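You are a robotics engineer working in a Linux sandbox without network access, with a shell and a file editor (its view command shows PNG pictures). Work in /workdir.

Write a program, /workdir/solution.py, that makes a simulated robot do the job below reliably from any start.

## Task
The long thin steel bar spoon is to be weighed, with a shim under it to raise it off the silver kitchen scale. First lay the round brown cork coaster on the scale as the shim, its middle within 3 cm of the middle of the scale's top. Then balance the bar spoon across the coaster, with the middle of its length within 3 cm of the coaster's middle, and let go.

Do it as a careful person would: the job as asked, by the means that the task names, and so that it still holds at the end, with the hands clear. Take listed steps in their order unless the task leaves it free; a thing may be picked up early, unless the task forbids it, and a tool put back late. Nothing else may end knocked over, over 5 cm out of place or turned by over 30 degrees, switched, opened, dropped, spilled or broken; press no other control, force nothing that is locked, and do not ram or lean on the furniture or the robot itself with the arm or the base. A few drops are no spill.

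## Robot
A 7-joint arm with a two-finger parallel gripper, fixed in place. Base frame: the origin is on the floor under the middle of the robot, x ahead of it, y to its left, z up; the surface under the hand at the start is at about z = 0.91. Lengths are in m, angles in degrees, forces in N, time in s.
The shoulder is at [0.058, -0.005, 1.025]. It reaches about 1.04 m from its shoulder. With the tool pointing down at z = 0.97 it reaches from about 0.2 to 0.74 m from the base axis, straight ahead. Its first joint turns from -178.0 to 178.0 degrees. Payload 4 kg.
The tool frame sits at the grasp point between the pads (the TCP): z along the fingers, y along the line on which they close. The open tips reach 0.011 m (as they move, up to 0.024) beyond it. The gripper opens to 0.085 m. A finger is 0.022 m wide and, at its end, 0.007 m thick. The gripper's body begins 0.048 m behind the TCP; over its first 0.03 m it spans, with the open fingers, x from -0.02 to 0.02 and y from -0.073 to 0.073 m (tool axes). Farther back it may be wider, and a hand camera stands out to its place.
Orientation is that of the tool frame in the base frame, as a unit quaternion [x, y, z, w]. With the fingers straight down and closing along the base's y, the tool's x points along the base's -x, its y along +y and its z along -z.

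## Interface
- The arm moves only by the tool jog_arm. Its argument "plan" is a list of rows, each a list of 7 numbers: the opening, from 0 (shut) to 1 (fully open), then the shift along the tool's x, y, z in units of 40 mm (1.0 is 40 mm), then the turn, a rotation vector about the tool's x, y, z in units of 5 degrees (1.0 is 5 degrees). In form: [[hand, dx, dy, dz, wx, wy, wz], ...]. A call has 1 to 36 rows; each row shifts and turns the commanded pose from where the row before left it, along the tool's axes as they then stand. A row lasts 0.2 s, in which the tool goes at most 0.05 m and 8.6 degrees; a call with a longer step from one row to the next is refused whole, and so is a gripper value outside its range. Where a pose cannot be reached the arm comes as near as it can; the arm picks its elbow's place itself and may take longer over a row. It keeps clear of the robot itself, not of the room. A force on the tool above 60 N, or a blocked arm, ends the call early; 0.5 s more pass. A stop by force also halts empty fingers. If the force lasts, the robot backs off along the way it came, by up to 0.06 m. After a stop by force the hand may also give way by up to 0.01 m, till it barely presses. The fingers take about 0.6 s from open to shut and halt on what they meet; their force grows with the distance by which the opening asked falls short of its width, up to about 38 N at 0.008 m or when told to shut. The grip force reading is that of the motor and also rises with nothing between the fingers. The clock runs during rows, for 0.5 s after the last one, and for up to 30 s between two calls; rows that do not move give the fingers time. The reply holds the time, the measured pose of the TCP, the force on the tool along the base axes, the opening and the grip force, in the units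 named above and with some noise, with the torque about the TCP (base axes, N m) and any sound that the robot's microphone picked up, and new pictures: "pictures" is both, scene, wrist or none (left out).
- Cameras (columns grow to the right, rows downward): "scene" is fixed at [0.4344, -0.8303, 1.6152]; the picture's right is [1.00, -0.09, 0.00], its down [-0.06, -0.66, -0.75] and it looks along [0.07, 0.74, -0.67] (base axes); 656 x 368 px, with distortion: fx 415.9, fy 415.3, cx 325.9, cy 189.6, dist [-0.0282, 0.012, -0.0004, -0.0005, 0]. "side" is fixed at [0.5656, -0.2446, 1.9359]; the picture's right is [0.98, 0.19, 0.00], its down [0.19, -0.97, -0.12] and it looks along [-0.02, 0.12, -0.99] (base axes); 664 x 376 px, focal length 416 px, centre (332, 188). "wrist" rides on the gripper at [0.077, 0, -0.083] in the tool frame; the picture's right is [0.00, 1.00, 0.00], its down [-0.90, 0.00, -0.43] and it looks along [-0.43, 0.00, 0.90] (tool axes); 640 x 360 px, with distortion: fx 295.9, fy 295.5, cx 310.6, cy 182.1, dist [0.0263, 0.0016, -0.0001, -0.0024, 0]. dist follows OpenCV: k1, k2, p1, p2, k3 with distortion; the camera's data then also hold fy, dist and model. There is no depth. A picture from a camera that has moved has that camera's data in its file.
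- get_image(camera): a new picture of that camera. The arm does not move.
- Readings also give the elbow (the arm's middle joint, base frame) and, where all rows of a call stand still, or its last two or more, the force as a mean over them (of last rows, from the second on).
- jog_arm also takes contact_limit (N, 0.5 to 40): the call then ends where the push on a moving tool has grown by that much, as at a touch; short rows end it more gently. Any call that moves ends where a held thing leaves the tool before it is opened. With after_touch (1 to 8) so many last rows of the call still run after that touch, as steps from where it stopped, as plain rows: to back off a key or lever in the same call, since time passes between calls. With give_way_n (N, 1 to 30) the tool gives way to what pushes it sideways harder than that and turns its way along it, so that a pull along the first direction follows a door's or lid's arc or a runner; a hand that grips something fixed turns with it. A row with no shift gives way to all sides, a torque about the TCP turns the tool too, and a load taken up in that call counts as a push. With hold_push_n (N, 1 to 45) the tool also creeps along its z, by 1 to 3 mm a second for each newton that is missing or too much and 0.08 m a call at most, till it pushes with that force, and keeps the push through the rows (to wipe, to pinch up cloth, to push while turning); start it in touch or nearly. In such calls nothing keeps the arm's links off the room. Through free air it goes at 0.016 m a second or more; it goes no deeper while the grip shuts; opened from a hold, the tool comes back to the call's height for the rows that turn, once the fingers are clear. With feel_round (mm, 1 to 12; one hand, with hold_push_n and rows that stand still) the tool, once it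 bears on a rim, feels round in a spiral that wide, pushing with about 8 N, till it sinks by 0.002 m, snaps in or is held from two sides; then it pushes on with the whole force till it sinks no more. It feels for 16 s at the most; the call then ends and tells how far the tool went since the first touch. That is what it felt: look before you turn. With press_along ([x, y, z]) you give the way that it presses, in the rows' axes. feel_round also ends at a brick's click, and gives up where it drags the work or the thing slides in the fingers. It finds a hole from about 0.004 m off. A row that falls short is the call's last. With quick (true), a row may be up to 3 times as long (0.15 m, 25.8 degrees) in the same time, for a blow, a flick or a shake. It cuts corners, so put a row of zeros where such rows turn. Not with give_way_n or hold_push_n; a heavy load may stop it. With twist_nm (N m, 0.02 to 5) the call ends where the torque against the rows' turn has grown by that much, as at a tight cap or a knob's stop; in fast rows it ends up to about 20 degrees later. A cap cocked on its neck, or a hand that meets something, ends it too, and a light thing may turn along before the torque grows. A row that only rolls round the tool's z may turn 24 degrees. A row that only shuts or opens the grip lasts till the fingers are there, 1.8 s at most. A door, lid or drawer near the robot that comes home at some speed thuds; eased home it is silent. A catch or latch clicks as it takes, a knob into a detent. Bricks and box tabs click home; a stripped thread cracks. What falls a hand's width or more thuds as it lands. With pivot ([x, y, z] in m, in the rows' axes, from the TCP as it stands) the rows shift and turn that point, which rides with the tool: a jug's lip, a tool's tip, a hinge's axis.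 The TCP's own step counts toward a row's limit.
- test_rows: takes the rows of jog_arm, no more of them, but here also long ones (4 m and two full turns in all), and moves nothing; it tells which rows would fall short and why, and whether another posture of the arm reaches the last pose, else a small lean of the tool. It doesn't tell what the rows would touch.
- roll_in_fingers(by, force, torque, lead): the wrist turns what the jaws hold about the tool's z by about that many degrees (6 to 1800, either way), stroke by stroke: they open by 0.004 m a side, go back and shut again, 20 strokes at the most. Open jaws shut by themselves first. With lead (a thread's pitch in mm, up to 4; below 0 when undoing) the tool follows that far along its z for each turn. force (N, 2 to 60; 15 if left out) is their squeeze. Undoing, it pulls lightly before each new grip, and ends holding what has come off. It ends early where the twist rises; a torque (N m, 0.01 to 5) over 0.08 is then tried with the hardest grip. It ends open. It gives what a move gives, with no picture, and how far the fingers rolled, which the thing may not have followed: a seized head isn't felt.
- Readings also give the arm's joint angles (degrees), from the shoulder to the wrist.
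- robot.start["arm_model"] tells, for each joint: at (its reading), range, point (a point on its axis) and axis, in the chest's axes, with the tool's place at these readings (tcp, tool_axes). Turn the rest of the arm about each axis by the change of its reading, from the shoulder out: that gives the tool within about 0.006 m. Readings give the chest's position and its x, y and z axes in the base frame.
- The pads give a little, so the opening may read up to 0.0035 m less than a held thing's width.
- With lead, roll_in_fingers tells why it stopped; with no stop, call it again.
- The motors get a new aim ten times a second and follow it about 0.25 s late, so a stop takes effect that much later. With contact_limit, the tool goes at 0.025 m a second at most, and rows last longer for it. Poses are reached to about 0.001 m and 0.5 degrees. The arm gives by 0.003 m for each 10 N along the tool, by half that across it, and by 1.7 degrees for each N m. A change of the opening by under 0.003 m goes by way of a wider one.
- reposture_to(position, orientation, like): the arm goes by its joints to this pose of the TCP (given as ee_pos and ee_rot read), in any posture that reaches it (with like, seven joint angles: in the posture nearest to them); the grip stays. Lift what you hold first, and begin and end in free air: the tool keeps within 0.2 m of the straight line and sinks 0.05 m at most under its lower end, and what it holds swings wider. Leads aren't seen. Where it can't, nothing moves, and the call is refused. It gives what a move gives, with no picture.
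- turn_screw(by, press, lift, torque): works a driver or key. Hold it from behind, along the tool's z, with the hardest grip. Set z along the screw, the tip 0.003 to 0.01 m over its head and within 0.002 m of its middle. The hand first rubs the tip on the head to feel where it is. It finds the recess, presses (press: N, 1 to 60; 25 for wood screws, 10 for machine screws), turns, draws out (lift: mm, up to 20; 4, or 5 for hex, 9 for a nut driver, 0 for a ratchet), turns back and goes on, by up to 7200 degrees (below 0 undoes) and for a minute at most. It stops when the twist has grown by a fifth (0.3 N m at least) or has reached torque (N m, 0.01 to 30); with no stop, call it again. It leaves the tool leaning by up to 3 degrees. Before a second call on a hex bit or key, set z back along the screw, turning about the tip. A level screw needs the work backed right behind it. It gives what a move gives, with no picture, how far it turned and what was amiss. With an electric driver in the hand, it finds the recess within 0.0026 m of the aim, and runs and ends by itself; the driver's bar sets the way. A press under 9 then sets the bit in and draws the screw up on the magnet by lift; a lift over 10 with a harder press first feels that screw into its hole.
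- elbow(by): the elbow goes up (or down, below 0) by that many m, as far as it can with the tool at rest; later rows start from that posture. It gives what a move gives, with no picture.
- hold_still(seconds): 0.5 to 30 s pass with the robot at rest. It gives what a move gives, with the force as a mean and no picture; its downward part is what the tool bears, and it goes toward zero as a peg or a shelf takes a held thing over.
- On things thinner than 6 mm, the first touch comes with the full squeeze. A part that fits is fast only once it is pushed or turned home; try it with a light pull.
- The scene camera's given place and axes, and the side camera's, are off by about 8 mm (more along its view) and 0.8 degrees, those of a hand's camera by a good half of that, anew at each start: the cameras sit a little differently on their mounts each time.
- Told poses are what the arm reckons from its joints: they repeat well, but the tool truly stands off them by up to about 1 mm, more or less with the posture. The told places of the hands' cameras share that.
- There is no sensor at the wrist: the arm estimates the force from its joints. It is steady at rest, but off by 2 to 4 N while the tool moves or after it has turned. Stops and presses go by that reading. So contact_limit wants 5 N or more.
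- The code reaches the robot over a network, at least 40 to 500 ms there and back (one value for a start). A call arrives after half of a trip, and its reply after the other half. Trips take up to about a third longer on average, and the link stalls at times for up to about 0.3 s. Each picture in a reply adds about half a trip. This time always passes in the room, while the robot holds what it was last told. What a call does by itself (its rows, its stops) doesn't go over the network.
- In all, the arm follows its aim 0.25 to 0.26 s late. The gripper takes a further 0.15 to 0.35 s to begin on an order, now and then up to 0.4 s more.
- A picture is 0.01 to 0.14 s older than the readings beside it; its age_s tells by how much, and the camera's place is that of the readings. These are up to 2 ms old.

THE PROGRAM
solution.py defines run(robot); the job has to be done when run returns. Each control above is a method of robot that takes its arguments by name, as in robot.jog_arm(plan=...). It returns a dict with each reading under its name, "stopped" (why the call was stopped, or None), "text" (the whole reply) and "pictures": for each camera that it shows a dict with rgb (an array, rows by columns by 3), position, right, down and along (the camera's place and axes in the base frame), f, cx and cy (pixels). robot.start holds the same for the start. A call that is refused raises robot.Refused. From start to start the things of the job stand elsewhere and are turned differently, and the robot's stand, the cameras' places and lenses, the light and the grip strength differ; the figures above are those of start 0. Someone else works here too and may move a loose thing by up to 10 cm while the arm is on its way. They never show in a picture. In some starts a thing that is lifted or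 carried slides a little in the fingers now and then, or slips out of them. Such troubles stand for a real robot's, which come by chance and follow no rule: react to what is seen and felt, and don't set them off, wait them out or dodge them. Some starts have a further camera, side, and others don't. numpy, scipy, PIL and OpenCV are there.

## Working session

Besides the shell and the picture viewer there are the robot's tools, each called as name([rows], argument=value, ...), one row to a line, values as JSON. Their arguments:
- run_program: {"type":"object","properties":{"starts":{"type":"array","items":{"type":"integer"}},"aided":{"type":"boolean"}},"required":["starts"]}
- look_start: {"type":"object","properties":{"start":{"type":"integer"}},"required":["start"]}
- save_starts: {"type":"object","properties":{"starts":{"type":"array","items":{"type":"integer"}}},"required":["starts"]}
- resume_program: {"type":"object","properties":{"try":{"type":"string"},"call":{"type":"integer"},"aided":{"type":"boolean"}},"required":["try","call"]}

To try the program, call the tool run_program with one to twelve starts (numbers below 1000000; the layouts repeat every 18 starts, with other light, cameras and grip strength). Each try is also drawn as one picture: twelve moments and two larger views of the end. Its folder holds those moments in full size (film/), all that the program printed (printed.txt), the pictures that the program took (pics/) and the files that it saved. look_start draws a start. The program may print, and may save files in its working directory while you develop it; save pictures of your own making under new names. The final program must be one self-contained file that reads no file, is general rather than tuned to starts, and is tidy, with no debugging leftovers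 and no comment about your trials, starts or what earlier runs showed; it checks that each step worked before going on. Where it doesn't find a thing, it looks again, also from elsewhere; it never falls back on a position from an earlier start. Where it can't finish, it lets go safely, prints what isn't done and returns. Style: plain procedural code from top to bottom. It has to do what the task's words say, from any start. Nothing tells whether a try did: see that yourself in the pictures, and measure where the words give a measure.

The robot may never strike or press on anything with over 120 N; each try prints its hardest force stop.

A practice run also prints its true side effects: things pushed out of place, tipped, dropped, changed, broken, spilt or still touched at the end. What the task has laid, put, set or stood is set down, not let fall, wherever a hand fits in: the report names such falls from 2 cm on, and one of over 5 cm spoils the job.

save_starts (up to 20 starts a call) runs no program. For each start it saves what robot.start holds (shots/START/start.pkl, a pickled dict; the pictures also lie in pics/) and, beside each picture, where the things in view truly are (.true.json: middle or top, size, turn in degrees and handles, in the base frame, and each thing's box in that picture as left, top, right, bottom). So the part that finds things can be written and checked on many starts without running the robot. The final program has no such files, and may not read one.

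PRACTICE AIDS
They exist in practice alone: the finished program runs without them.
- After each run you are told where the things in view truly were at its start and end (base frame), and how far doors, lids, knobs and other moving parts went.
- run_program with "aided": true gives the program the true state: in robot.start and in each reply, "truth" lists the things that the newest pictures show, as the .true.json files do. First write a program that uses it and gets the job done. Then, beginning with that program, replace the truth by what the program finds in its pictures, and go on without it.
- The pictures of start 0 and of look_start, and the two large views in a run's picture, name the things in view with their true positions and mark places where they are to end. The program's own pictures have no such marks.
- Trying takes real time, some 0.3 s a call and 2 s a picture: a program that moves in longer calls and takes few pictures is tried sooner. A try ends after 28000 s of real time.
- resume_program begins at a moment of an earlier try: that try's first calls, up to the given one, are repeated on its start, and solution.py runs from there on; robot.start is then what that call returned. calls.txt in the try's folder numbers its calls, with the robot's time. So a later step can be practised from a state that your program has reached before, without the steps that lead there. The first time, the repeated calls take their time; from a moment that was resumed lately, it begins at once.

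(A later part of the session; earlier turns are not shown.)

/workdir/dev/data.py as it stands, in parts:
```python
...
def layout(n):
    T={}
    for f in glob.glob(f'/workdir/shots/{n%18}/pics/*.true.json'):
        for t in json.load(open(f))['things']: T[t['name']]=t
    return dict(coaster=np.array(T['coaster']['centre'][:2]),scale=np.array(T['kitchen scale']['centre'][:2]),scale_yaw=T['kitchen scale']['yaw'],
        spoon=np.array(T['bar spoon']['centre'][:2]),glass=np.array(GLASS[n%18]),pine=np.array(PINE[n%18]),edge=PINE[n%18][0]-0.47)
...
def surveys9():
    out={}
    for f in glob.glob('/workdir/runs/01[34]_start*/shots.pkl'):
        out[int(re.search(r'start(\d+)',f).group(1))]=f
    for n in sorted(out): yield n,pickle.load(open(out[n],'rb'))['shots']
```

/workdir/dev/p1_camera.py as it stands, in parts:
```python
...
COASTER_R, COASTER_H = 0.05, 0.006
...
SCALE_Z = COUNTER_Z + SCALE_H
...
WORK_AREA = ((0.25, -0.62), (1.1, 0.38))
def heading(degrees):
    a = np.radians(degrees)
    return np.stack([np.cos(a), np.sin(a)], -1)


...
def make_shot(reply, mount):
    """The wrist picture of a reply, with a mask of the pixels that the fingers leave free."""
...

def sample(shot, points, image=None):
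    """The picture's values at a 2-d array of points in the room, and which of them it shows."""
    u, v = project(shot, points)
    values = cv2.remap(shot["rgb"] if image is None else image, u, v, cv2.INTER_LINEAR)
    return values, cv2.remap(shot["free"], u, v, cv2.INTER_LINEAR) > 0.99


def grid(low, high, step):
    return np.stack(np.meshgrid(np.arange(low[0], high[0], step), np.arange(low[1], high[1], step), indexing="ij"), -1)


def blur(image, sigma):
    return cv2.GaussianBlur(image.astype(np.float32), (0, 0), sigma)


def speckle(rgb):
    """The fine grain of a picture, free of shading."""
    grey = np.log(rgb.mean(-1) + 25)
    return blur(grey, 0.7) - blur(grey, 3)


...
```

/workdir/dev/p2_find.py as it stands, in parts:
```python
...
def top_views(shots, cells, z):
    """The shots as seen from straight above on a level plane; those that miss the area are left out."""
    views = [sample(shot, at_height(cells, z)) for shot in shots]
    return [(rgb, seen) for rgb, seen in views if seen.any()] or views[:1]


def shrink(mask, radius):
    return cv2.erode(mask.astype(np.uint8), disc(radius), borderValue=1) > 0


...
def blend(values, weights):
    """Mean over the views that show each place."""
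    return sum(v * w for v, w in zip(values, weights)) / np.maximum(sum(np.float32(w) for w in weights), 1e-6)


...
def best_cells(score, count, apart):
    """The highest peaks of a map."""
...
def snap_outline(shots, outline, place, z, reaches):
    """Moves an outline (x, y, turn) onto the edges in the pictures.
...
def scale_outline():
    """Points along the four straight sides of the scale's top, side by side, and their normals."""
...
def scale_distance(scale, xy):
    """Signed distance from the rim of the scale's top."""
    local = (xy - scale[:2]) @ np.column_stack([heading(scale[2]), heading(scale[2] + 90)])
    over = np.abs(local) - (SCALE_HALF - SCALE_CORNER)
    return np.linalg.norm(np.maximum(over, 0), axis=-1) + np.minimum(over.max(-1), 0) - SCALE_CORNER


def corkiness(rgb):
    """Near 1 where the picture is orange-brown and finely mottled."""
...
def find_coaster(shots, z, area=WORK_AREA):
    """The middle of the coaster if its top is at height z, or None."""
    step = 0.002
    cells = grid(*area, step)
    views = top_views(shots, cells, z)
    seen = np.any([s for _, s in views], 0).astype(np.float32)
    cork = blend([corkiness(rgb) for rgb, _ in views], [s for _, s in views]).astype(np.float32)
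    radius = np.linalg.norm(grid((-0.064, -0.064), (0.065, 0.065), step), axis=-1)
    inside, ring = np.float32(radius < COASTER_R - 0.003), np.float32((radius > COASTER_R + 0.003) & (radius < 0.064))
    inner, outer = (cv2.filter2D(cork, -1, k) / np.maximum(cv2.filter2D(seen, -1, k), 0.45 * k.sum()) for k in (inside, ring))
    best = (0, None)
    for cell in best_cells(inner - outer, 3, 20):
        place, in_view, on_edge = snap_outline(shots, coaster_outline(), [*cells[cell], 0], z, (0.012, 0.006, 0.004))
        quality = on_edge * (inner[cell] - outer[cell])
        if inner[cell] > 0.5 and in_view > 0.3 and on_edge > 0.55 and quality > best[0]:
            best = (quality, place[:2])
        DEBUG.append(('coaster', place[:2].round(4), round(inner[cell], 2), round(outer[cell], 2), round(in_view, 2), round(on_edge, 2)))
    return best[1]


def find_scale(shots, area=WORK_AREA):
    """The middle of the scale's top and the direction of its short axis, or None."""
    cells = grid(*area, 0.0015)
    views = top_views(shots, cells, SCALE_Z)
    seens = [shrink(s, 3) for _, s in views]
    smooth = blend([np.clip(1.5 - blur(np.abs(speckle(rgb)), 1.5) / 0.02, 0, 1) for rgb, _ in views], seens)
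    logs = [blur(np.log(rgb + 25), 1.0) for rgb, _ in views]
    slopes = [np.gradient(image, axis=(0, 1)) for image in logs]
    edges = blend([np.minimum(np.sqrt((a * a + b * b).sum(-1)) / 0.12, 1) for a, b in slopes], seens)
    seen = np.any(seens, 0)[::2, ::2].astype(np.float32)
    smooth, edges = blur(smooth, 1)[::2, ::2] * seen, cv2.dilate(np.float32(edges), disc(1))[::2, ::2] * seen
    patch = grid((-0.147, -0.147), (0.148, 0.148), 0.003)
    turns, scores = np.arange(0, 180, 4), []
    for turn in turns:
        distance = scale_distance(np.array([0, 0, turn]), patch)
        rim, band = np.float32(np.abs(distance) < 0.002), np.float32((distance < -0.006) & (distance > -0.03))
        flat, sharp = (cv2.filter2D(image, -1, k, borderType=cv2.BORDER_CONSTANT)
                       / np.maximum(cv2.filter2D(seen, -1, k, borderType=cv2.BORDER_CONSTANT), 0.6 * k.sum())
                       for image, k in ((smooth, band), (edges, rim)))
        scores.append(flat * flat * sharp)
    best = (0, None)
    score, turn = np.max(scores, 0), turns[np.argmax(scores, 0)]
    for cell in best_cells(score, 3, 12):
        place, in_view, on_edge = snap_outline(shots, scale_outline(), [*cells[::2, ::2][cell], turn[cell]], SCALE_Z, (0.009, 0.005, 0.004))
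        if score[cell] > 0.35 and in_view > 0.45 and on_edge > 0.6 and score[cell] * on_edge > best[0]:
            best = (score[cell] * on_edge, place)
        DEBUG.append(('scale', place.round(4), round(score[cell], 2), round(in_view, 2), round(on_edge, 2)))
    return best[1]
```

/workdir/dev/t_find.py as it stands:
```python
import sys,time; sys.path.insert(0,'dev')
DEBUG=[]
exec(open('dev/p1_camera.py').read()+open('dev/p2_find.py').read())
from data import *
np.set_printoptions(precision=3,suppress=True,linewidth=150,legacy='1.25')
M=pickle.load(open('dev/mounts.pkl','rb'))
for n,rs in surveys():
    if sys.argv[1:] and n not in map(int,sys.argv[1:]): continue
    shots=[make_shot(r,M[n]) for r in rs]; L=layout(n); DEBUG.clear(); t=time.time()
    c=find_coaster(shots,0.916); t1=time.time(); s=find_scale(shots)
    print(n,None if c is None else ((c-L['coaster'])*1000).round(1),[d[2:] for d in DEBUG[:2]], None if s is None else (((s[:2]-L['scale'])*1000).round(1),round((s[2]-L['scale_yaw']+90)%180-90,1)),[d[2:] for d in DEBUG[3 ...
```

View /workdir/dev/m.png

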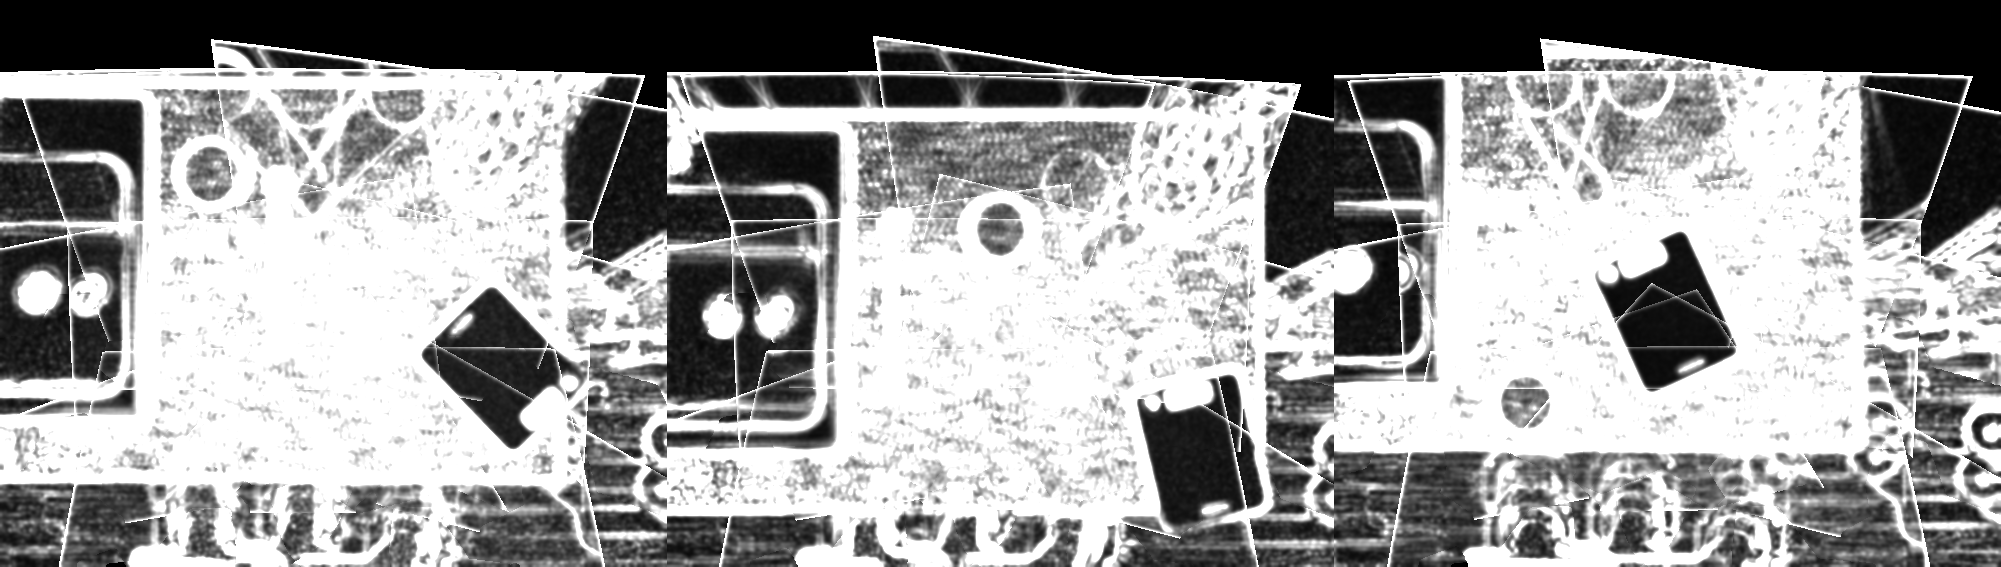

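```bash
cd /workdir; python3 - <<'E'
s=open('dev/p1_camera.py').read()
s=s.replace('''values = cv2.remap(shot["rgb"] if image is None else image, u, v, cv2.INTER_LINEAR)''','''values = cv2.remap(shot["rgb"], u, v, cv2.INTER_LINEAR, borderMode=cv2.BORDER_REPLICATE)''').replace("def sample(shot, points, image=None):","def sample(shot, points):")
open('dev/p1_camera.py','w').write(s)
s=open('dev/p2_find.py').read()
i=s.index('def find_scale')
s=s[:i]+'''def mean_under(image, seen, kernel, least):
    """Mean of a map under a kernel laid on each cell; less than that share in view counts against it."""
    total, count = (cv2.filter2D(np.float32(m), -1, np.float32(kernel), borderType=cv2.BORDER_CONSTANT)
                    for m in (image * seen, seen))
    return total / np.maximum(count, least * kernel.sum())


def find_scale(shots, area=WORK_AREA):
    """The middle of the scale's top and the direction of its short axis, or None."""
    cells = grid(*area, 0.0015)
    views = top_views(shots, cells, SCALE_Z)
    seens = [shrink(s, 3) for _, s in views]
    smooth = blend([np.clip(2 - blur(np.abs(speckle(rgb)), 1.5) / 0.013, 0, 1) for rgb, _ in views], seens)
    smooth, seen, cells = blur(smooth, 1)[::2, ::2], np.any(seens, 0)[::2, ::2], cells[::2, ::2]
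    patch = grid((-0.15, -0.15), (0.151, 0.151), 0.003)
    turns, scores = np.arange(0, 180, 4), []
    for turn in turns:
        distance = scale_distance(np.array([0, 0, turn]), patch)
        inside = mean_under(smooth, seen, (distance < -0.01) & (distance > -0.026), 0.6)
        rim = mean_under(1 - smooth, seen, np.abs(distance) < 0.005, 0.6)
        scores.append(inside * rim * rim)
    best = (0, None)
    score, turn = np.max(scores, 0), turns[np.argmax(scores, 0)]
    for cell in best_cells(score, 4, 12):
        place, in_view, on_edge = snap_outline(shots, scale_outline(), [*cells[cell], turn[cell]], SCALE_Z,
                                               (0.009, 0.005, 0.004))
        if score[cell] > 0.35 and in_view > 0.45 and on_edge > 0.7 and score[cell] * on_edge > best[0]:
            best = (score[cell] * on_edge, place)
        DEBUG.append(('scale', place.round(4), round(score[cell], 2), round(in_view, 2), round(on_edge, 2)))
    return best[1]
'''
s=s.replace('''    seen = np.any([s for _, s in views], 0).astype(np.float32)
    cork = blend([corkiness(rgb) for rgb, _ in views], [s for _, s in views]).astype(np.float32)
''','''    seen = np.any([s for _, s in views], 0)
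    cork = blend([corkiness(rgb) for rgb, _ in views], [s for _, s in views])
''').replace('''    inside, ring = np.float32(radius < COASTER_R - 0.003), np.float32((radius > COASTER_R + 0.003) & (radius < 0.064))
    inner, outer = (cv2.filter2D(cork, -1, k) / np.maximum(cv2.filter2D(seen, -1, k), 0.45 * k.sum()) for k in (inside, ring))
''','''    inner = mean_under(cork, seen, radius < COASTER_R - 0.003, 0.45)
    outer = mean_under(cork, seen, (radius > COASTER_R + 0.003) & (radius < 0.064), 0.45)
''')
open('dev/p2_find.py','w').write(s)
E
sed -i 's/in surveys():/in surveys9():/' dev/t_find.py; python3 dev/t_find.py
```

```text
36 [ 0.3 -0.4] [(0.99, 0.01, 1.0, 1.0), (0.85, 0.4, 1.0, 0.63)] (array([ 0.2, -0.1]), 0.4) [(0.71, 1.0, 1.0), (0.53, 1.0, 0.75)] 1.0 8.6
37 [-1.   1.1] [(1.0, 0.02, 1.0, 1.0), (0.67, 0.25, 1.0, 0.16)] (array([-0.7,  2.3]), -0.1) [(0.68, 1.0, 1.0), (0.56, 1.0, 0.74)] 0.8 6.3
38 [-0.  -1.1] [(1.0, 0.02, 1.0, 1.0), (0.65, 0.29, 1.0, 0.52)] (array([-0. , -0.9]), 0.3) [(0.71, 1.0, 1.0), (0.51, 1.0, 0.78)] 0.7 6.1
39 [-2.   1.9] [(1.0, 0.02, 1.0, 1.0), (0.68, 0.33, 1.0, 0.44)] (array([-1.6,  2.7]), -0.2) [(0.66, 1.0, 1.0), (0.45, 1.0, 0.71)] 0.9 6.4
40 [1.2 0.2] [(1.0, 0.02, 1.0, 1.0), (0.95, 0.48, 0.29, 0.51)] (array([1.6, 0. ]), -0.3) [(0.68, 1.0, 0.96), (0.54, 1.0, 0.78)] 0.6 5.4
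41 [1.4 2.6] [(1.0, 0.04, 1.0, 1.0), (0.87, 0.55, 1.0, 0.4)] (array([1.5, 2.2]), -0.4) [(0.72, 1.0, 1.0), (0.54, 1.0, 0.72)] 0.6 5.4
42 [-1.7 -1.3] [(1.0, 0.23, 1.0, 1.0), (0.9, 0.41, 1.0, 0.35)] (array([-2.1, -0.9]), -0.3) [(0.68, 1.0, 1.0), (0.51, 1.0, 0.68)] 0.7 5.8
43 [1.3 1.1] [(0.99, 0.06, 1.0, 1.0), (0.99, 0.67, 1.0, 0.33)] (array([1.7, 1.2]), 0.1) [(0.68, 1.0, 1.0), (0.48, 1.0, 0.7)] 0.8 5.3
44 [-0.4 -0.8] [(1.0, 0.04, 1.0, 1.0), (0.8, 0.34, 0.45, 0.41)] (array([-0.7, -0.4]), -0.3) [(0.69, 1.0, 1.0), (0.56, 1.0, 0.69)] 0.7 4.7
45 [-0.9 -1.6] [(1.0, 0.22, 1.0, 0.85), (0.83, 0.4, 1.0, 0.72)] (array([-1.8,  0. ]), 0.1) [(0.69, 1.0, 0.94), (0.41, 0.68, 0.56)] 0.7 4.9
46 [-0. -0.] [(0.97, 0.05, 1.0, 1.0), (0.89, 0.4, 0.43, 0.5)] (array([-0.3, -0. ]), 0.1) [(0.69, 1.0, 1.0), (0.5, 1.0, 0.7)] 0.7 4.5
47 [-1.3  1.1] [(1.0, 0.02, 1.0, 1.0), (0.82, 0.4, 1.0, 0.62)] (array([-1.4,  1.8]), 0.1) [(0.68, 1.0, 1.0), (0.42, 0.68, 0.5)] 0.6 4.7
48 [-0.7 -0.5] [(0.99, 0.03, 1.0, 0.97), (0.82, 0.34, 0.92, 0.45)] (array([-0.5, -0.1]), 0.2) [(0.72, 1.0, 1.0), (0.5, 1.0, 0.29)] 0.6 4.8
49 [-1.1 -0.7] [(0.96, 0.01, 1.0, 1.0), (0.91, 0.42, 1.0, 0.64)] (array([-1.3,  0.1]), -0.5) [(0.69, 1.0, 1.0), (0.44, 1.0, 0.68)] 0.6 4.7
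50 [0.6 1.2] [(1.0, 0.06, 1.0, 0.79), (0.85, 0.32, 1.0, 0.32)] (array([0.9, 2.4]), 0.0) [(0.66, 1.0, 1.0), (0.42, 1.0, 0.61)] 0.6 5.5
51 [-0.4  0.3] [(1.0, 0.07, 1.0, 1.0), (0.77, 0.38, 1.0, 0.67)] (array([-0.3,  0.6]), 0.5) [(0.69, 1.0, 1.0), (0.54, 1.0, 0.62)] 0.6 4.8
52 [0.8 0.3] [(1.0, 0.21, 1.0, 1.0), (0.96, 0.48, 1.0, 0.53)] (array([0.9, 0.9]), 0.1) [(0.7, 1.0, 1.0), (0.51, 1.0, 0.67)] 0.6 4.8
53 [-0.5  0.5] [(1.0, 0.11, 1.0, 0.94), (0.77, 0.38, 1.0, 0.72)] (array([-0.2,  0.6]), 0.1) [(0.69, 1.0, 1.0), (0.53, 1.0, 0.7)] 0.7 4.7
54 [-1.8 -1.2] [(1.0, 0.03, 1.0, 1.0), (0.82, 0.36, 0.47, 0.59)] (array([-2.2, -0.1]), 0.6) [(0.69, 1.0, 1.0), (0.52, 1.0, 0.66)] 0.6 4.8
61 [-1.4  0.6] [(1.0, 0.07, 1.0, 1.0), (0.83, 0.41, 1.0, 0.28)] (array([-0.8,  0.8]), -0.1) [(0.7, 1.0, 1.0), (0.48, 1.0, 0.69)] 0.6 4.9
63 [-1.3 -0.6] [(1.0, 0.05, 1.0, 0.87), (0.53, 0.23, 1.0, 0.65)] (array([-1.3,  0.8]), 0.2) [(0.69, 1.0, 1.0), (0.4, 1.0, 0.57)] 0.7 5.6
68 [-1.7  0.5] [(1.0, 0.08, 1.0, 1.0), (0.68, 0.18, 1.0, 0.37)] (array([0. , 0.5]), 0.4) [(0.68, 1.0, 0.97), (0.44, 1.0, 0.61)] 0.9 5.9
69 [-0.3 -0.5] [(1.0, 0.05, 1.0, 1.0), (0.7, 0.27, 1.0, 0.2)] (array([-0.5, -1.2]), 0.3) [(0.7, 1.0, 1.0), (0.52, 1.0, 0.69)] 0.9 4.9
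71 [-1.9  1. ] [(1.0, 0.11, 1.0, 1.0), (0.77, 0.37, 1.0, 0.68)] (array([-1.2,  1.1]), 0.1) [(0.67, 1.0, 0.98), (0.54, 1.0, 0.67)] 0.6 4.2
```

```bash
cd /workdir; cat > dev/t_strip.py <<'E'
import sys,time,warnings; sys.path.insert(0,'dev'); warnings.simplefilter('ignore')
DEBUG=[]
exec(open('dev/p1_camera.py').read()+open('dev/p2_find.py').read())
from data import *
M=pickle.load(open('dev/mounts.pkl','rb'))
out=[]
for n,rs in surveys9():
    shots=[make_shot(r,M[n]) for r in rs]; L=layout(n)
    cells=grid(L['spoon']-(.18,.025),L['spoon']+(.1799,.0249),0.001)
    views=top_views(shots,cells,0.913)
    m=blend([v for v,_ in views],[s[...,None] for _,s in views])
    out.append(m.transpose(1,0,2)*1.5)
im=np.hstack([np.vstack(out[:12]),np.vstack(out[12:])])
cv2.imwrite('dev/m.png',cv2.resize(im.clip(0,255).astype(np.uint8)[:,:,::-1],None,fx=2,fy=2,interpolation=cv2.INTER_CUBIC))
E
python3 dev/t_strip.py
```

```text
(no output)
```

View /workdir/dev/m.png

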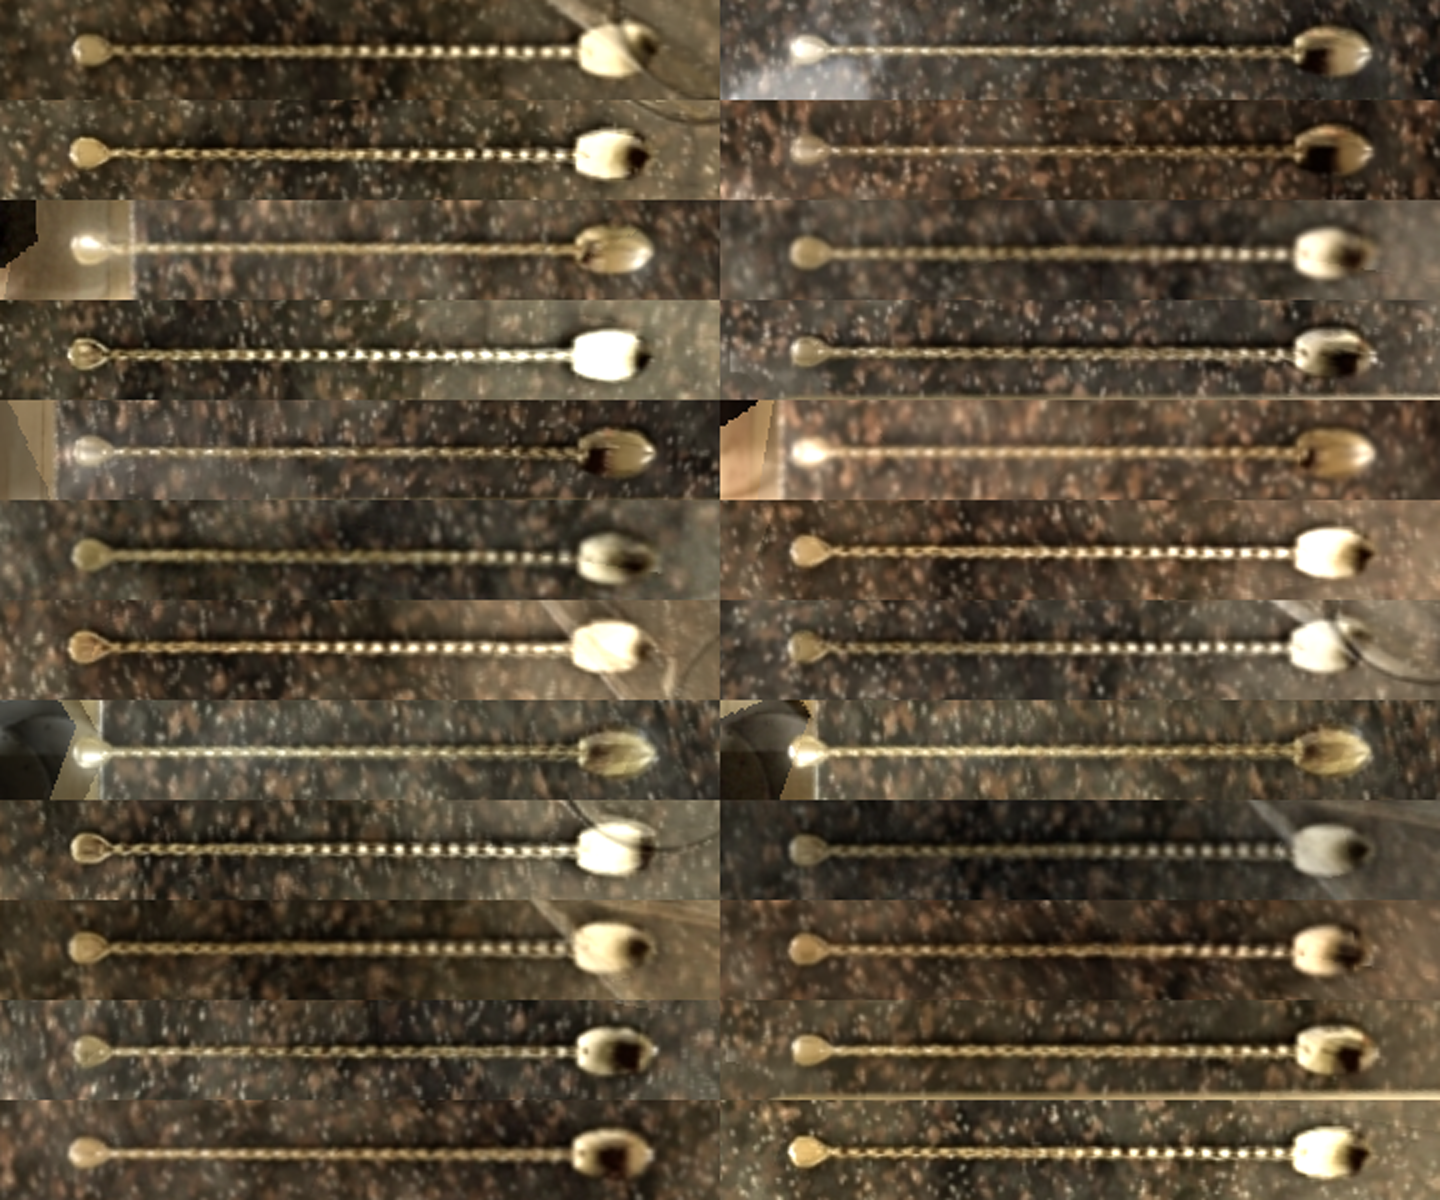

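```bash
cd /workdir; cat > dev/p2b_spoon.py <<'E'


def thin_line(grey, step):
    """Near 1 where a thin light or dark line runs down the picture."""
    middle = cv2.blur(grey, (1, 2 * int(0.008 / step) + 1))
    left, right = (middle - np.roll(middle, side * int(round(0.0042 / step)), 1) for side in (-1, 1))
    return np.clip(np.maximum(np.minimum(left, right), -np.maximum(left, right)) / 0.2, 0, 1)


def mean_picture(shots, cells, z):
    views = top_views(shots, cells, z)
    return np.float32(np.log(blend([rgb for rgb, _ in views], [s[..., None] for _, s in views]) + 25)), \
        np.any([s for _, s in views], 0)


def spoon_along(shots, z, middle, turn):
    """Fits the spoon to a line: its quality, and its middle with the direction of its bowl."""
    local = grid((-0.24, -0.02), (0.2405, 0.0205), 0.001)
    along, across = local[:, 0, 0], local[0, :, 1]
    for reach in (0.005, 0.003, 0.0025):
        picture, seen = mean_picture(shots, middle + local @ np.array([heading(turn), heading(turn + 90)]), z)
        line = thin_line(blur(picture.mean(-1), 0.7), 0.001) * seen * (np.abs(across) <= reach)
        weight = line.max(1) ** 2 * (np.abs(along) < 0.11) + 1e-6
        offset = line ** 2 @ across / np.maximum((line ** 2).sum(1), 1e-6)
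        slope, shift = np.polyfit(along, offset, 1, w=weight)
        middle, turn = middle + shift * heading(turn + 90), turn + np.degrees(slope)
    sides = [picture[:, k].mean(1, keepdims=True) for k in (slice(0, 6), slice(-6, None))]
    unlike = np.minimum(*(np.linalg.norm(picture - side, axis=-1) for side in sides))
    unlike = np.clip(unlike / 0.5, 0, 1)
    knob, bowl = (unlike[:, (np.abs(across) > a) & (np.abs(across) < b)].mean(1) for a, b in ((0.0035, 0.0065), (0.0045, 0.0105)))
    shown = seen[:, len(across) // 2]

    def stretch(profile, way, low, high):
        kernel = ((way * along >= low) & (way * along <= high))[:, None]
        return mean_under(profile[:, None], shown[:, None], kernel, 0.5)[:, 0]

    best = (-1, None)
    for way in (1, -1):
        shaft = stretch(line.max(1), way, -0.12, 0.1)
        ends = (stretch(knob, way, -0.142, -0.13) + 2 * stretch(bowl, way, 0.11, 0.14)
                - stretch(knob, way, -0.124, -0.105) / 2 - stretch(knob, way, -0.165, -0.148) / 2
                - stretch(bowl, way, 0.085, 0.104) - stretch(bowl, way, 0.15, 0.168)) / 3
        k = np.argmax(shaft * ends)
        if shaft[k] * ends[k] > best[0]:
            best = (shaft[k] * ends[k], np.array([*(middle + along[k] * heading(turn)), turn + 90 - 90 * way]), shaft[k], ends[k])
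    DEBUG.append(('spoon', best[1].round(3), *np.round([best[0], *best[2:]], 2)))
    return best[:2]


def find_spoon(shots, z, area=WORK_AREA):
    """The middle of the spoon's length and the direction of its bowl if its shaft is at height z, or None."""
    step = 0.0015
    cells = grid(*area, step)
    picture, seen = mean_picture(shots, cells, z)
    layers = np.dstack([blur(picture.mean(-1), 0.6), np.float32(shrink(seen, 4))])
    size = int(np.hypot(*seen.shape))
    centre = (np.array(seen.shape) - 1) / 2
    lines = []
    for turn in np.arange(0, 180, 1.5):
        axes = np.array([heading(turn), heading(turn + 90)]).T
        warp = np.column_stack([axes[::-1, ::-1], (centre - axes @ [size / 2, size / 2])[::-1]])
        turned = cv2.warpAffine(layers, warp, (size, size), flags=cv2.INTER_LINEAR | cv2.WARP_INVERSE_MAP)
        line = cv2.dilate(thin_line(turned[..., 0], step) * turned[..., 1], np.ones((1, 3), np.uint8))
        length = [cv2.blur(line, (1, int(span / step))) * span for span in (0.23, 0.4)]
        score = length[0] - 0.7 * (length[1] - length[0])
        for cell in best_cells(score, 3, 10):
            lines.append((score[cell], cells[0, 0] + step * (centre + axes @ (np.array(cell) - size / 2)), turn))
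    chosen = []
    for _, middle, turn in sorted(lines, key=lambda line: -line[0]):
        if len(chosen) < 6 and all(np.linalg.norm(middle - other) > 0.06 for other, _ in chosen):
            chosen.append((middle, turn))
    quality, spoon = max((spoon_along(shots, z, *line) for line in chosen), key=lambda fit: fit[0])
    return spoon if quality > 0.1 else None
E
cat > dev/t_sp.py <<'E'
import sys,time; sys.path.insert(0,'dev')
DEBUG=[]
exec(open('dev/p1_camera.py').read()+open('dev/p2_find.py').read()+open('dev/p2b_spoon.py').read())
from data import *
np.set_printoptions(precision=3,suppress=True,linewidth=150,legacy='1.25')
M=pickle.load(open('dev/mounts.pkl','rb'))
for n,rs in surveys9():
    if sys.argv[1:] and n not in map(int,sys.argv[1:]): continue
    shots=[make_shot(r,M[n]) for r in rs]; L=layout(n); DEBUG.clear(); t=time.time()
    s=find_spoon(shots,0.913); D=sorted(DEBUG,key=lambda d:-d[2])
    print(n,None if s is None else (((s[:2]-L['spoon'])*1000).round(1),round((s[2]+180)%360-180,1)),D[0][2:],D[1][1:],round(time.time()-t,1))
E
python3 dev/t_sp.py
```

```text
36 (array([1.1, 0.5]), 0.2) (0.5, 1.0, 0.5) (array([  0.99 ,   0.072, 269.734]), 0.27, 0.93, 0.29) 9.5
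37 (array([-3.1,  2.2]), 0.1) (0.51, 1.0, 0.51) (array([  0.726,   0.079, 173.031]), 0.2, 0.72, 0.27) 9.4
38 (array([ 0.2, -1.1]), 0.1) (0.63, 1.0, 0.63) (array([  0.988,  -0.027, 269.796]), 0.23, 0.77, 0.3) 8.0
39 (array([-2.7,  1.4]), -0.7) (0.54, 1.0, 0.54) (array([0.786, 0.073, 2.853]), 0.34, 0.79, 0.43) 7.6
40 (array([-0.2,  0.9]), 0.2) (0.58, 1.0, 0.58) (array([  0.992,   0.036, 269.97 ]), 0.3, 0.93, 0.32) 7.7
41 (array([0.2, 3.1]), 0.3) (0.42, 1.0, 0.42) (array([0.695, 0.034, 3.72 ]), 0.26, 0.93, 0.27) 7.8
42 (array([-3.4, -5.7]), -1.5) (0.4, 1.0, 0.4) (array([ 0.937,  0.253, 89.914]), 0.26, 0.89, 0.29) 7.5
43 (array([-0.5,  0.8]), 0.0) (0.49, 1.0, 0.49) (array([ 0.991,  0.318, 89.849]), 0.18, 0.81, 0.22) 7.7
44 (array([ 1.1, -0.6]), 0.9) (0.39, 1.0, 0.39) (array([  0.99 ,   0.088, 269.866]), 0.29, 0.97, 0.3) 8.2
45 (array([-2. , -0.8]), 0.1) (0.5, 1.0, 0.5) (array([ 0.99 ,  0.236, 89.502]), 0.24, 0.88, 0.27) 7.7
46 (array([-1.6,  0.8]), 0.1) (0.41, 1.0, 0.41) (array([ 0.989,  0.151, 89.811]), 0.24, 0.88, 0.28) 8.6
47 (array([-0.5,  1.8]), 0.2) (0.53, 1.0, 0.53) (array([  0.603,   0.093, 357.547]), 0.31, 0.92, 0.33) 8.5
48 (array([-7.7,  0.3]), 0.2) (0.3, 1.0, 0.3) (array([ 0.939,  0.373, 89.84 ]), 0.3, 0.76, 0.4) 7.4
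49 (array([1. , 0.5]), 0.4) (0.34, 1.0, 0.34) (array([ 0.989,  0.191, 89.875]), 0.21, 0.81, 0.25) 7.6
50 (array([-2.9,  1.5]), 0.1) (0.65, 1.0, 0.65) (array([ 0.938, -0.223, 90.306]), 0.19, 0.64, 0.3) 7.5
51 (array([-2.1, -3. ]), 2.1) (0.42, 0.99, 0.43) (array([ 1.037, -0.055, 89.962]), 0.21, 0.7, 0.3) 7.9
52 (array([2.7, 1. ]), -0.0) (0.42, 1.0, 0.42) (array([  0.94 ,  -0.027, 269.904]), 0.23, 0.73, 0.32) 8.2
53 (array([-1.8,  0.9]), 0.2) (0.61, 1.0, 0.61) (array([  0.731,   0.09 , 175.675]), 0.2, 0.75, 0.27) 12.3
54 (array([-2.9, -1.3]), 0.3) (0.34, 1.0, 0.34) (array([  0.985,   0.079, 269.888]), 0.22, 0.85, 0.26) 11.4
61 (array([-2.2,  0.2]), -0.2) (0.51, 1.0, 0.51) (array([ 0.989,  0.294, 89.932]), 0.31, 0.8, 0.39) 12.0
63 (array([-4.4,  0.4]), 0.0) (0.5, 1.0, 0.5) (array([ 0.714, -0.032,  3.546]), 0.23, 0.83, 0.27) 12.2
68 (array([-1.8, -0.4]), 0.4) (0.63, 1.0, 0.63) (array([  0.625,   0.038, 183.225]), 0.26, 0.77, 0.34) 11.1
69 (array([2.8, 0.4]), 0.2) (0.49, 1.0, 0.49) (array([ 1.039, -0.058, 89.997]), 0.17, 0.69, 0.24) 11.6
71 (array([-3.2,  1.2]), 0.1) (0.6, 1.0, 0.6) (array([ 0.94 ,  0.004, 40.15 ]), 0.28, 0.7, 0.41) 11.1
```

```bash
cd /workdir; cat > dev/p2b_spoon.py <<'E'


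def thin_line(grey, step):
    """Up to 1 where a thin light or dark line with like sides runs down the picture."""
    middle = cv2.blur(grey, (1, 2 * int(0.008 / step) + 1))
    left, right = (middle - np.roll(middle, side * int(round(0.0042 / step)), 1) for side in (-1, 1))
    line = np.maximum(np.minimum(left, right), -0.6 * np.maximum(left, right))
    return np.clip(line / 0.35, 0, 1)


def mean_picture(shots, cells, z):
    views = top_views(shots, cells, z)
    rgb = blend([rgb for rgb, _ in views], [seen[..., None] for _, seen in views])
    return np.log(np.float32(rgb) + 25), np.any([seen for _, seen in views], 0)


def spoon_along(shots, z, middle, turn):
    """Fits the spoon to a rough line: the quality of the fit, and its middle with the direction of its bowl."""
    local = grid((-0.24, -0.02), (0.2405, 0.0205), 0.001)
    along, across = local[:, 0, 0], local[0, :, 1]
    shaft = np.flatnonzero(np.abs(along) < 0.11)[::3]
    for reach in (0.008, 0.002, 0):
        picture, seen = mean_picture(shots, middle + local @ np.array([heading(turn), heading(turn + 90)]), z)
        line = thin_line(blur(picture.mean(-1), 0.8), 0.001) * seen
        ends = grid((-reach, -reach), (reach + 1e-4, reach + 1e-4), 0.0004).reshape(-1, 2)
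        offsets = ends.mean(1, keepdims=True) + np.diff(ends) * along[shaft] / 0.22
        fits = ndimage.map_coordinates(line, [shaft + 0 * offsets, (offsets - across[0]) / 0.001], order=1).sum(1)
        near, far = ends[fits.argmax()]
        middle, turn = middle + (near + far) / 2 * heading(turn + 90), turn + np.degrees((far - near) / 0.22)
    left, right = (picture[:, k].mean(1, keepdims=True) for k in (slice(0, 6), slice(-6, None)))
    alike = np.clip(1.3 - np.linalg.norm(cv2.blur(left - right, (1, 15)), axis=-1)[:, 0], 0, 1)
    unlike = np.clip(np.minimum(np.linalg.norm(picture - left, axis=-1), np.linalg.norm(picture - right, axis=-1)) / 0.6, 0, 1)
    knob, bowl = (unlike[:, (np.abs(across) > a) & (np.abs(across) < b)].mean(1) for a, b in ((0.0035, 0.0065), (0.0045, 0.0105)))
    line, shown = line[:, np.abs(across) < 0.0015].max(1), seen[:, len(across) // 2]

    def stretch(profile, way, low, high):
        kernel = ((way * along >= low) & (way * along <= high))[:, None]
        return mean_under(profile[:, None], shown[:, None], kernel, 0.5)[:, 0]

    best = (-1, None)
    for way in (1, -1):
        shaft = stretch(line * alike, way, -0.12, 0.1)
        beyond = stretch(line, way, -0.175, -0.15) + stretch(line, way, 0.15, 0.175)
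        ends = (stretch(knob, way, -0.142, -0.13) + 2 * stretch(bowl, way, 0.11, 0.14)
                - stretch(knob, way, -0.124, -0.105) / 2 - stretch(knob, way, -0.165, -0.148) / 2
                - stretch(bowl, way, 0.085, 0.104) - stretch(bowl, way, 0.15, 0.168)) / 3
        quality = np.maximum(shaft - beyond / 2, 0) * (ends + 0.2)
        k = quality.argmax()
        if quality[k] > best[0]:
            best = (quality[k], np.array([*(middle + along[k] * heading(turn)), turn + 90 - 90 * way]), shaft[k], beyond[k], ends[k])
    DEBUG.append(('spoon', best[1].round(3), *np.round([best[0], *best[2:]], 2)))
    return best[:2]


def find_spoon(shots, z, area=WORK_AREA):
    """The middle of the spoon's length and the direction of its bowl if its shaft is at height z, or None."""
    step = 0.002
    cells = grid(*area, step)
    picture, seen = mean_picture(shots, cells, z)
    layers = np.dstack([picture.mean(-1), np.float32(shrink(seen, 3))])
    size = int(np.hypot(*seen.shape))
    centre = (np.array(seen.shape) - 1) / 2
    lines = []
    for turn in np.arange(0, 180, 2):
        axes = np.array([heading(turn), heading(turn + 90)]).T
        warp = np.column_stack([axes[::-1, ::-1], (centre - axes @ [size / 2, size / 2])[::-1]])
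        turned = cv2.warpAffine(layers, warp, (size, size), flags=cv2.INTER_LINEAR | cv2.WARP_INVERSE_MAP)
        line = cv2.dilate(thin_line(turned[..., 0], step) * turned[..., 1], np.ones((1, 2), np.uint8))
        short, long = (cv2.blur(line, (1, int(span / step))) * span for span in (0.23, 0.4))
        score = short - 0.7 * (long - short)
        for cell in best_cells(score, 3, 10):
            lines.append((score[cell], cells[0, 0] + step * (centre + axes @ (np.array(cell) - size / 2)), turn))
    chosen = []
    for _, middle, turn in sorted(lines, key=lambda line: -line[0]):
        if len(chosen) < 6 and all(np.linalg.norm(middle - other) > 0.06 for other, _ in chosen):
            chosen.append((middle, turn))
    quality, spoon = max((spoon_along(shots, z, *line) for line in chosen), key=lambda fit: fit[0])
    return spoon if quality > 0.1 else None
E
python3 dev/t_sp.py
```

```text
36 (array([1. , 0.8]), 0.0) (0.71, 0.98, 0.17, 0.59) (array([  0.729,   0.098, 358.5  ]), 0.61, 0.81, 0.1, 0.6) 7.7
37 (array([-1.,  2.]), 0.1) (0.7, 0.98, 0.13, 0.57) (array([0.733, 0.076, 0.562]), 0.7, 0.98, 0.13, 0.57) 8.2
38 (array([ 1., -1.]), 0.0) (0.76, 0.96, 0.08, 0.63) (array([  0.495,   0.092, 358.604]), 0.47, 0.72, 0.02, 0.45) 7.6
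39 (array([-2.,  2.]), 0.0) (0.73, 0.99, 0.11, 0.58) (array([0.787, 0.078, 0.25 ]), 0.69, 0.99, 0.11, 0.54) 7.4
40 (array([-0.3,  1.1]), 0.2) (0.64, 0.98, 0.36, 0.6) (array([0.533, 0.086, 0.229]), 0.64, 0.98, 0.33, 0.58) 9.4
41 (array([-0.,  3.]), 0.1) (0.57, 0.93, 0.04, 0.43) (array([0.702, 0.035, 2.041]), 0.26, 0.66, 0.03, 0.2) 8.0
42 (array([-2. , -1.4]), 0.3) (0.71, 0.97, 0.12, 0.58) (array([  0.74 ,   0.031, 359.75 ]), 0.69, 0.97, 0.16, 0.58) 8.4
43 (array([-1.4,  0.9]), 0.1) (0.67, 0.99, 0.05, 0.49) (array([ 0.511, -0.094, -0.104]), 0.65, 0.99, 0.06, 0.47) 8.4
44 (array([-1. , -0.2]), 0.2) (0.62, 0.99, 0.2, 0.49) (array([  0.764,  -0.037, 359.542]), 0.52, 0.99, 0.33, 0.43) 8.5
45 (array([-5. , -0.8]), 0.0) (0.64, 0.96, 0.18, 0.53) (array([  0.712,  -0.036, 356.709]), 0.23, 0.54, 0.05, 0.25) 8.6
46 (array([-3. ,  0.9]), -0.6) (0.57, 0.95, 0.12, 0.44) (array([0.643, 0.066, 0.104]), 0.55, 0.95, 0.13, 0.42) 8.5
47 (array([-1.1,  1.9]), 0.1) (0.79, 1.0, 0.09, 0.62) (array([0.601, 0.098, 0.208]), 0.72, 1.0, 0.11, 0.57) 8.4
48 (array([-6. ,  0.6]), 0.4) (0.39, 0.93, 0.21, 0.27) (array([  0.495,   0.153, 177.042]), 0.23, 0.57, 0.08, 0.23) 8.9
49 (array([-2. ,  0.5]), 0.4) (0.5, 0.94, 0.16, 0.38) (array([  0.56 ,   0.116, 356.833]), 0.2, 0.5, 0.07, 0.22) 9.1
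50 (array([-2.,  2.]), 0.0) (0.78, 0.95, 0.03, 0.63) (array([  0.636,   0.044, 176.604]), 0.14, 0.41, 0.11, 0.18) 9.0
51 (array([4., 2.]), 0.1) (0.5, 0.99, 0.17, 0.36) (array([0.683, 0.188, 0.562]), 0.44, 0.99, 0.27, 0.32) 9.4
52 (array([3., 1.]), 0.1) (0.56, 0.98, 0.16, 0.43) (array([  0.483,   0.108, 359.959]), 0.56, 0.98, 0.22, 0.44) 9.0
53 (array([-0. ,  1.1]), 0.4) (0.77, 1.0, 0.15, 0.64) (array([  0.741,   0.09 , 358.604]), 0.48, 0.71, 0.08, 0.51) 9.1
54 (array([-3.7, -0.7]), -1.4) (0.55, 0.85, 0.21, 0.53) (array([ 0.728,  0.096, -0.104]), 0.52, 0.98, 0.17, 0.38) 9.4
61 (array([0.3, 0.2]), -0.6) (0.76, 0.99, 0.01, 0.57) (array([ 0.509, -0.095,  0.   ]), 0.74, 0.99, 0.07, 0.57) 8.9
63 (array([-6. ,  0.8]), 0.0) (0.65, 0.97, 0.13, 0.52) (array([  0.711,  -0.034, 356.604]), 0.19, 0.5, 0.07, 0.21) 8.5
68 (array([-2.,  0.]), 0.0) (0.76, 0.95, 0.07, 0.63) (array([  0.645,   0.044, 359.334]), 0.71, 0.95, 0.07, 0.57) 8.2
69 (array([-1.7,  0.2]), 0.2) (0.66, 0.99, 0.17, 0.53) (array([0.684, 0.186, 0.562]), 0.59, 0.99, 0.22, 0.47) 8.3
71 (array([-1.,  1.]), 0.0) (0.78, 0.99, 0.15, 0.65) (array([  0.741,   0.088, 358.375]), 0.57, 0.82, 0.05, 0.53) 6.4
```

```bash
cd /workdir; python3 - <<'E'
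s=open('dev/p2b_spoon.py').read()
s=s.replace("fits = ndimage.map_coordinates(line, [","fits = ndimage.map_coordinates(blur(line, 1), [")
s=s.replace("return spoon if quality > 0.1 else None","return spoon_along(shots, z, spoon[:2], spoon[2])[1] if quality > 0.25 else None")
open('dev/p2b_spoon.py','w').write(s)
s=open('dev/t_sp.py').read()
s=s.replace("D[0][2:],D[1][1:]","DEBUG[-1][2:],[d[1:] for d in D if abs(d[1][1]-L['spoon'][1])>.02][:1]")
open('dev/t_sp.py','w').write(s)
E
python3 dev/t_sp.py; python3 -m cProfile -s tottime dev/t_sp.py 36 | head -20
```

```text
36 (array([1. , 0.7]), 0.3) (0.71, 0.99, 0.12, 0.57) [(array([ 0.381,  0.009, 89.354]), 0.1, 0.33, 0.07, 0.14)] 7.3
37 (array([-0.7,  2. ]), 0.5) (0.72, 0.98, 0.11, 0.58) [(array([  0.256,  -0.154, 268.75 ]), 0.06, 0.11, 0.03, 0.48)] 7.7
38 (array([ 1., -1.]), 0.0) (0.76, 0.96, 0.08, 0.63) [(array([ 0.526,  0.366, 89.792]), 0.16, 0.29, 0.0, 0.37)] 7.0
39 (array([-2.,  2.]), 0.0) (0.73, 0.99, 0.11, 0.58) [(array([  0.921,  -0.204, 317.687]), 0.15, 0.37, 0.12, 0.28)] 7.5
40 (array([-0.,  1.]), 0.1) (0.64, 0.98, 0.36, 0.6) [(array([ 0.757,  0.002, 55.271]), 0.12, 0.35, 0.06, 0.18)] 7.1
41 (array([-0.,  3.]), 0.1) (0.57, 0.93, 0.04, 0.43) [(array([  0.909,  -0.225, 315.375]), 0.13, 0.29, 0.03, 0.27)] 7.0
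42 (array([-2. , -1.4]), 0.3) (0.71, 0.97, 0.12, 0.58) [(array([ 0.253, -0.095, 86.958]), 0.02, 0.06, 0.03, 0.24)] 7.2
43 (array([-0.,  1.]), -0.1) (0.65, 0.99, 0.06, 0.47) [(array([ 0.527,  0.37 , 90.   ]), 0.19, 0.32, 0.0, 0.39)] 7.0
44 (array([-0. , -0.4]), 0.3) (0.62, 0.99, 0.17, 0.48) [(array([  0.538,   0.069, 253.375]), 0.09, 0.31, 0.01, 0.1)] 6.8
45 (array([-3., -1.]), 0.1) (0.63, 0.96, 0.19, 0.53) [(array([ 0.254, -0.095, 86.   ]), 0.05, 0.11, 0.0, 0.29)] 7.4
46 (array([-2. ,  0.9]), 0.1) (0.56, 0.95, 0.13, 0.43) [(array([ 0.757, -0.008, 53.146]), 0.06, 0.25, 0.07, 0.1)] 7.1
47 (array([-1.1,  1.8]), 0.1) (0.75, 1.0, 0.06, 0.58) [(array([ 0.378,  0.007, 90.   ]), 0.12, 0.33, 0.0, 0.17)] 7.9
48 (array([-6. ,  0.4]), 0.3) (0.41, 0.93, 0.22, 0.3) [(array([ 0.33 , -0.196, 89.563]), 0.12, 0.32, 0.0, 0.19)] 6.9
49 (array([-2. ,  0.5]), 0.4) (0.5, 0.94, 0.16, 0.38) [(array([ 0.751, -0.034, 56.292]), 0.14, 0.39, 0.05, 0.18)] 6.7
50 (array([-2.,  2.]), 0.0) (0.78, 0.95, 0.03, 0.63) [(array([ 0.477, -0.014, 73.583]), 0.07, 0.25, 0.12, 0.15)] 6.6
51 (array([-1. ,  1.7]), 0.3) (0.5, 0.99, 0.2, 0.37) [(array([  0.855,   0.052, 210.   ]), 0.14, 0.45, 0.12, 0.16)] 7.1
52 (array([3., 1.]), 0.1) (0.56, 0.98, 0.16, 0.43) [(array([  0.33 ,  -0.163, 268.729]), 0.07, 0.25, 0.03, 0.11)] 6.9
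53 (array([-1.,  1.]), 0.0) (0.77, 0.99, 0.17, 0.65) [(array([ 0.938, -0.086, 29.25 ]), 0.15, 0.26, 0.01, 0.39)] 7.1
54 (array([-1.7, -1. ]), -0.0) (0.52, 0.98, 0.16, 0.37) [(array([ 0.523,  0.386, 90.646]), 0.08, 0.27, 0.11, 0.18)] 7.1
61 (array([-1.8,  0.2]), -0.4) (0.71, 0.99, 0.1, 0.55) [(array([ 0.527,  0.035, 73.479]), 0.12, 0.33, 0.13, 0.25)] 7.2
63 (array([-6., -0.]), 0.0) (0.64, 0.97, 0.14, 0.51) [(array([ 0.378,  0.007, 90.313]), 0.09, 0.25, 0.0, 0.17)] 7.1
68 (array([-2.,  0.]), 0.0) (0.76, 0.95, 0.07, 0.63) [(array([ 0.33 , -0.153, 89.604]), 0.17, 0.4, 0.0, 0.23)] 7.1
69 (array([0.7, 0.4]), 0.2) (0.64, 0.99, 0.19, 0.51) [(array([  0.855,   0.049, 209.583]), 0.12, 0.4, 0.17, 0.17)] 7.5
71 (array([-1.,  1.]), 0.0) (0.78, 0.99, 0.15, 0.65) [(array([ 0.939,  0.003, 40.208]), 0.22, 0.39, 0.04, 0.4)] 7.4
36 (array([1. , 0.7]), 0.3) (0.71, 0.99, 0.12, 0.57) [(array([ 0.381,  0.009, 89.354]), 0.1, 0.33, 0.07, 0.14)] 7.2
         623992 function calls (606224 primitive calls) in 8.256 seconds

   Ordered by: internal time

   ncalls  tottime  percall  cumtime  percall filename:lineno(function)
      252    4.809    0.019    4.809    0.019 {filter2D}
       90    0.491    0.005    0.491    0.005 {warpAffine}
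      298    0.446    0.001    0.446    0.001 {blur}
      234    0.336    0.001    0.375    0.002 <string>:36(project)
        1    0.169    0.169    7.202    7.202 <string>:348(find_spoon)
      111    0.142    0.001    0.473    0.004 <string>:296(thin_line)
      396    0.136    0.000    0.136    0.000 {remap}
    91/88    0.098    0.001    0.104    0.001 {built-in method _imp.create_dynamic}
     1001    0.088    0.000    0.088    0.000 {method 'read' of '_io.BufferedReader' objects}
       25    0.085    0.003    0.085    0.003 {built-in method _pickle.load}
      333    0.080    0.000    0.141    0.000 <string>:299(<genexpr>)
      505    0.074    0.000    0.074    0.000 {built-in method marshal.loads}
      198    0.061    0.000    0.070    0.000 <string>:23(at_height)
      222    0.055    0.000    0.060    0.000 numeric.py:1219(roll)
```

```bash
cd /workdir; cat > dev/t_gl.py <<'E'
import sys,time,warnings; sys.path.insert(0,'dev'); warnings.simplefilter('ignore')
DEBUG=[]
exec(open('dev/p1_camera.py').read()+open('dev/p2_find.py').read())
from data import *
M=pickle.load(open('dev/mounts.pkl','rb'))
out=[]
for n,rs in surveys9():
    if n not in map(int,sys.argv[1:]): continue
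    shots=[make_shot(r,M[n]) for r in rs]; L=layout(n)
    row=[]
    for k in (3,4,6):
        row.append(shots[k]['rgb'][:250])
    out.append(np.hstack(row))
cv2.imwrite('dev/m.png',np.vstack(out).clip(0,255).astype(np.uint8)[:,:,::-1])
E
python3 dev/t_gl.py 45 47 50 53
```

```text
(no output)
```

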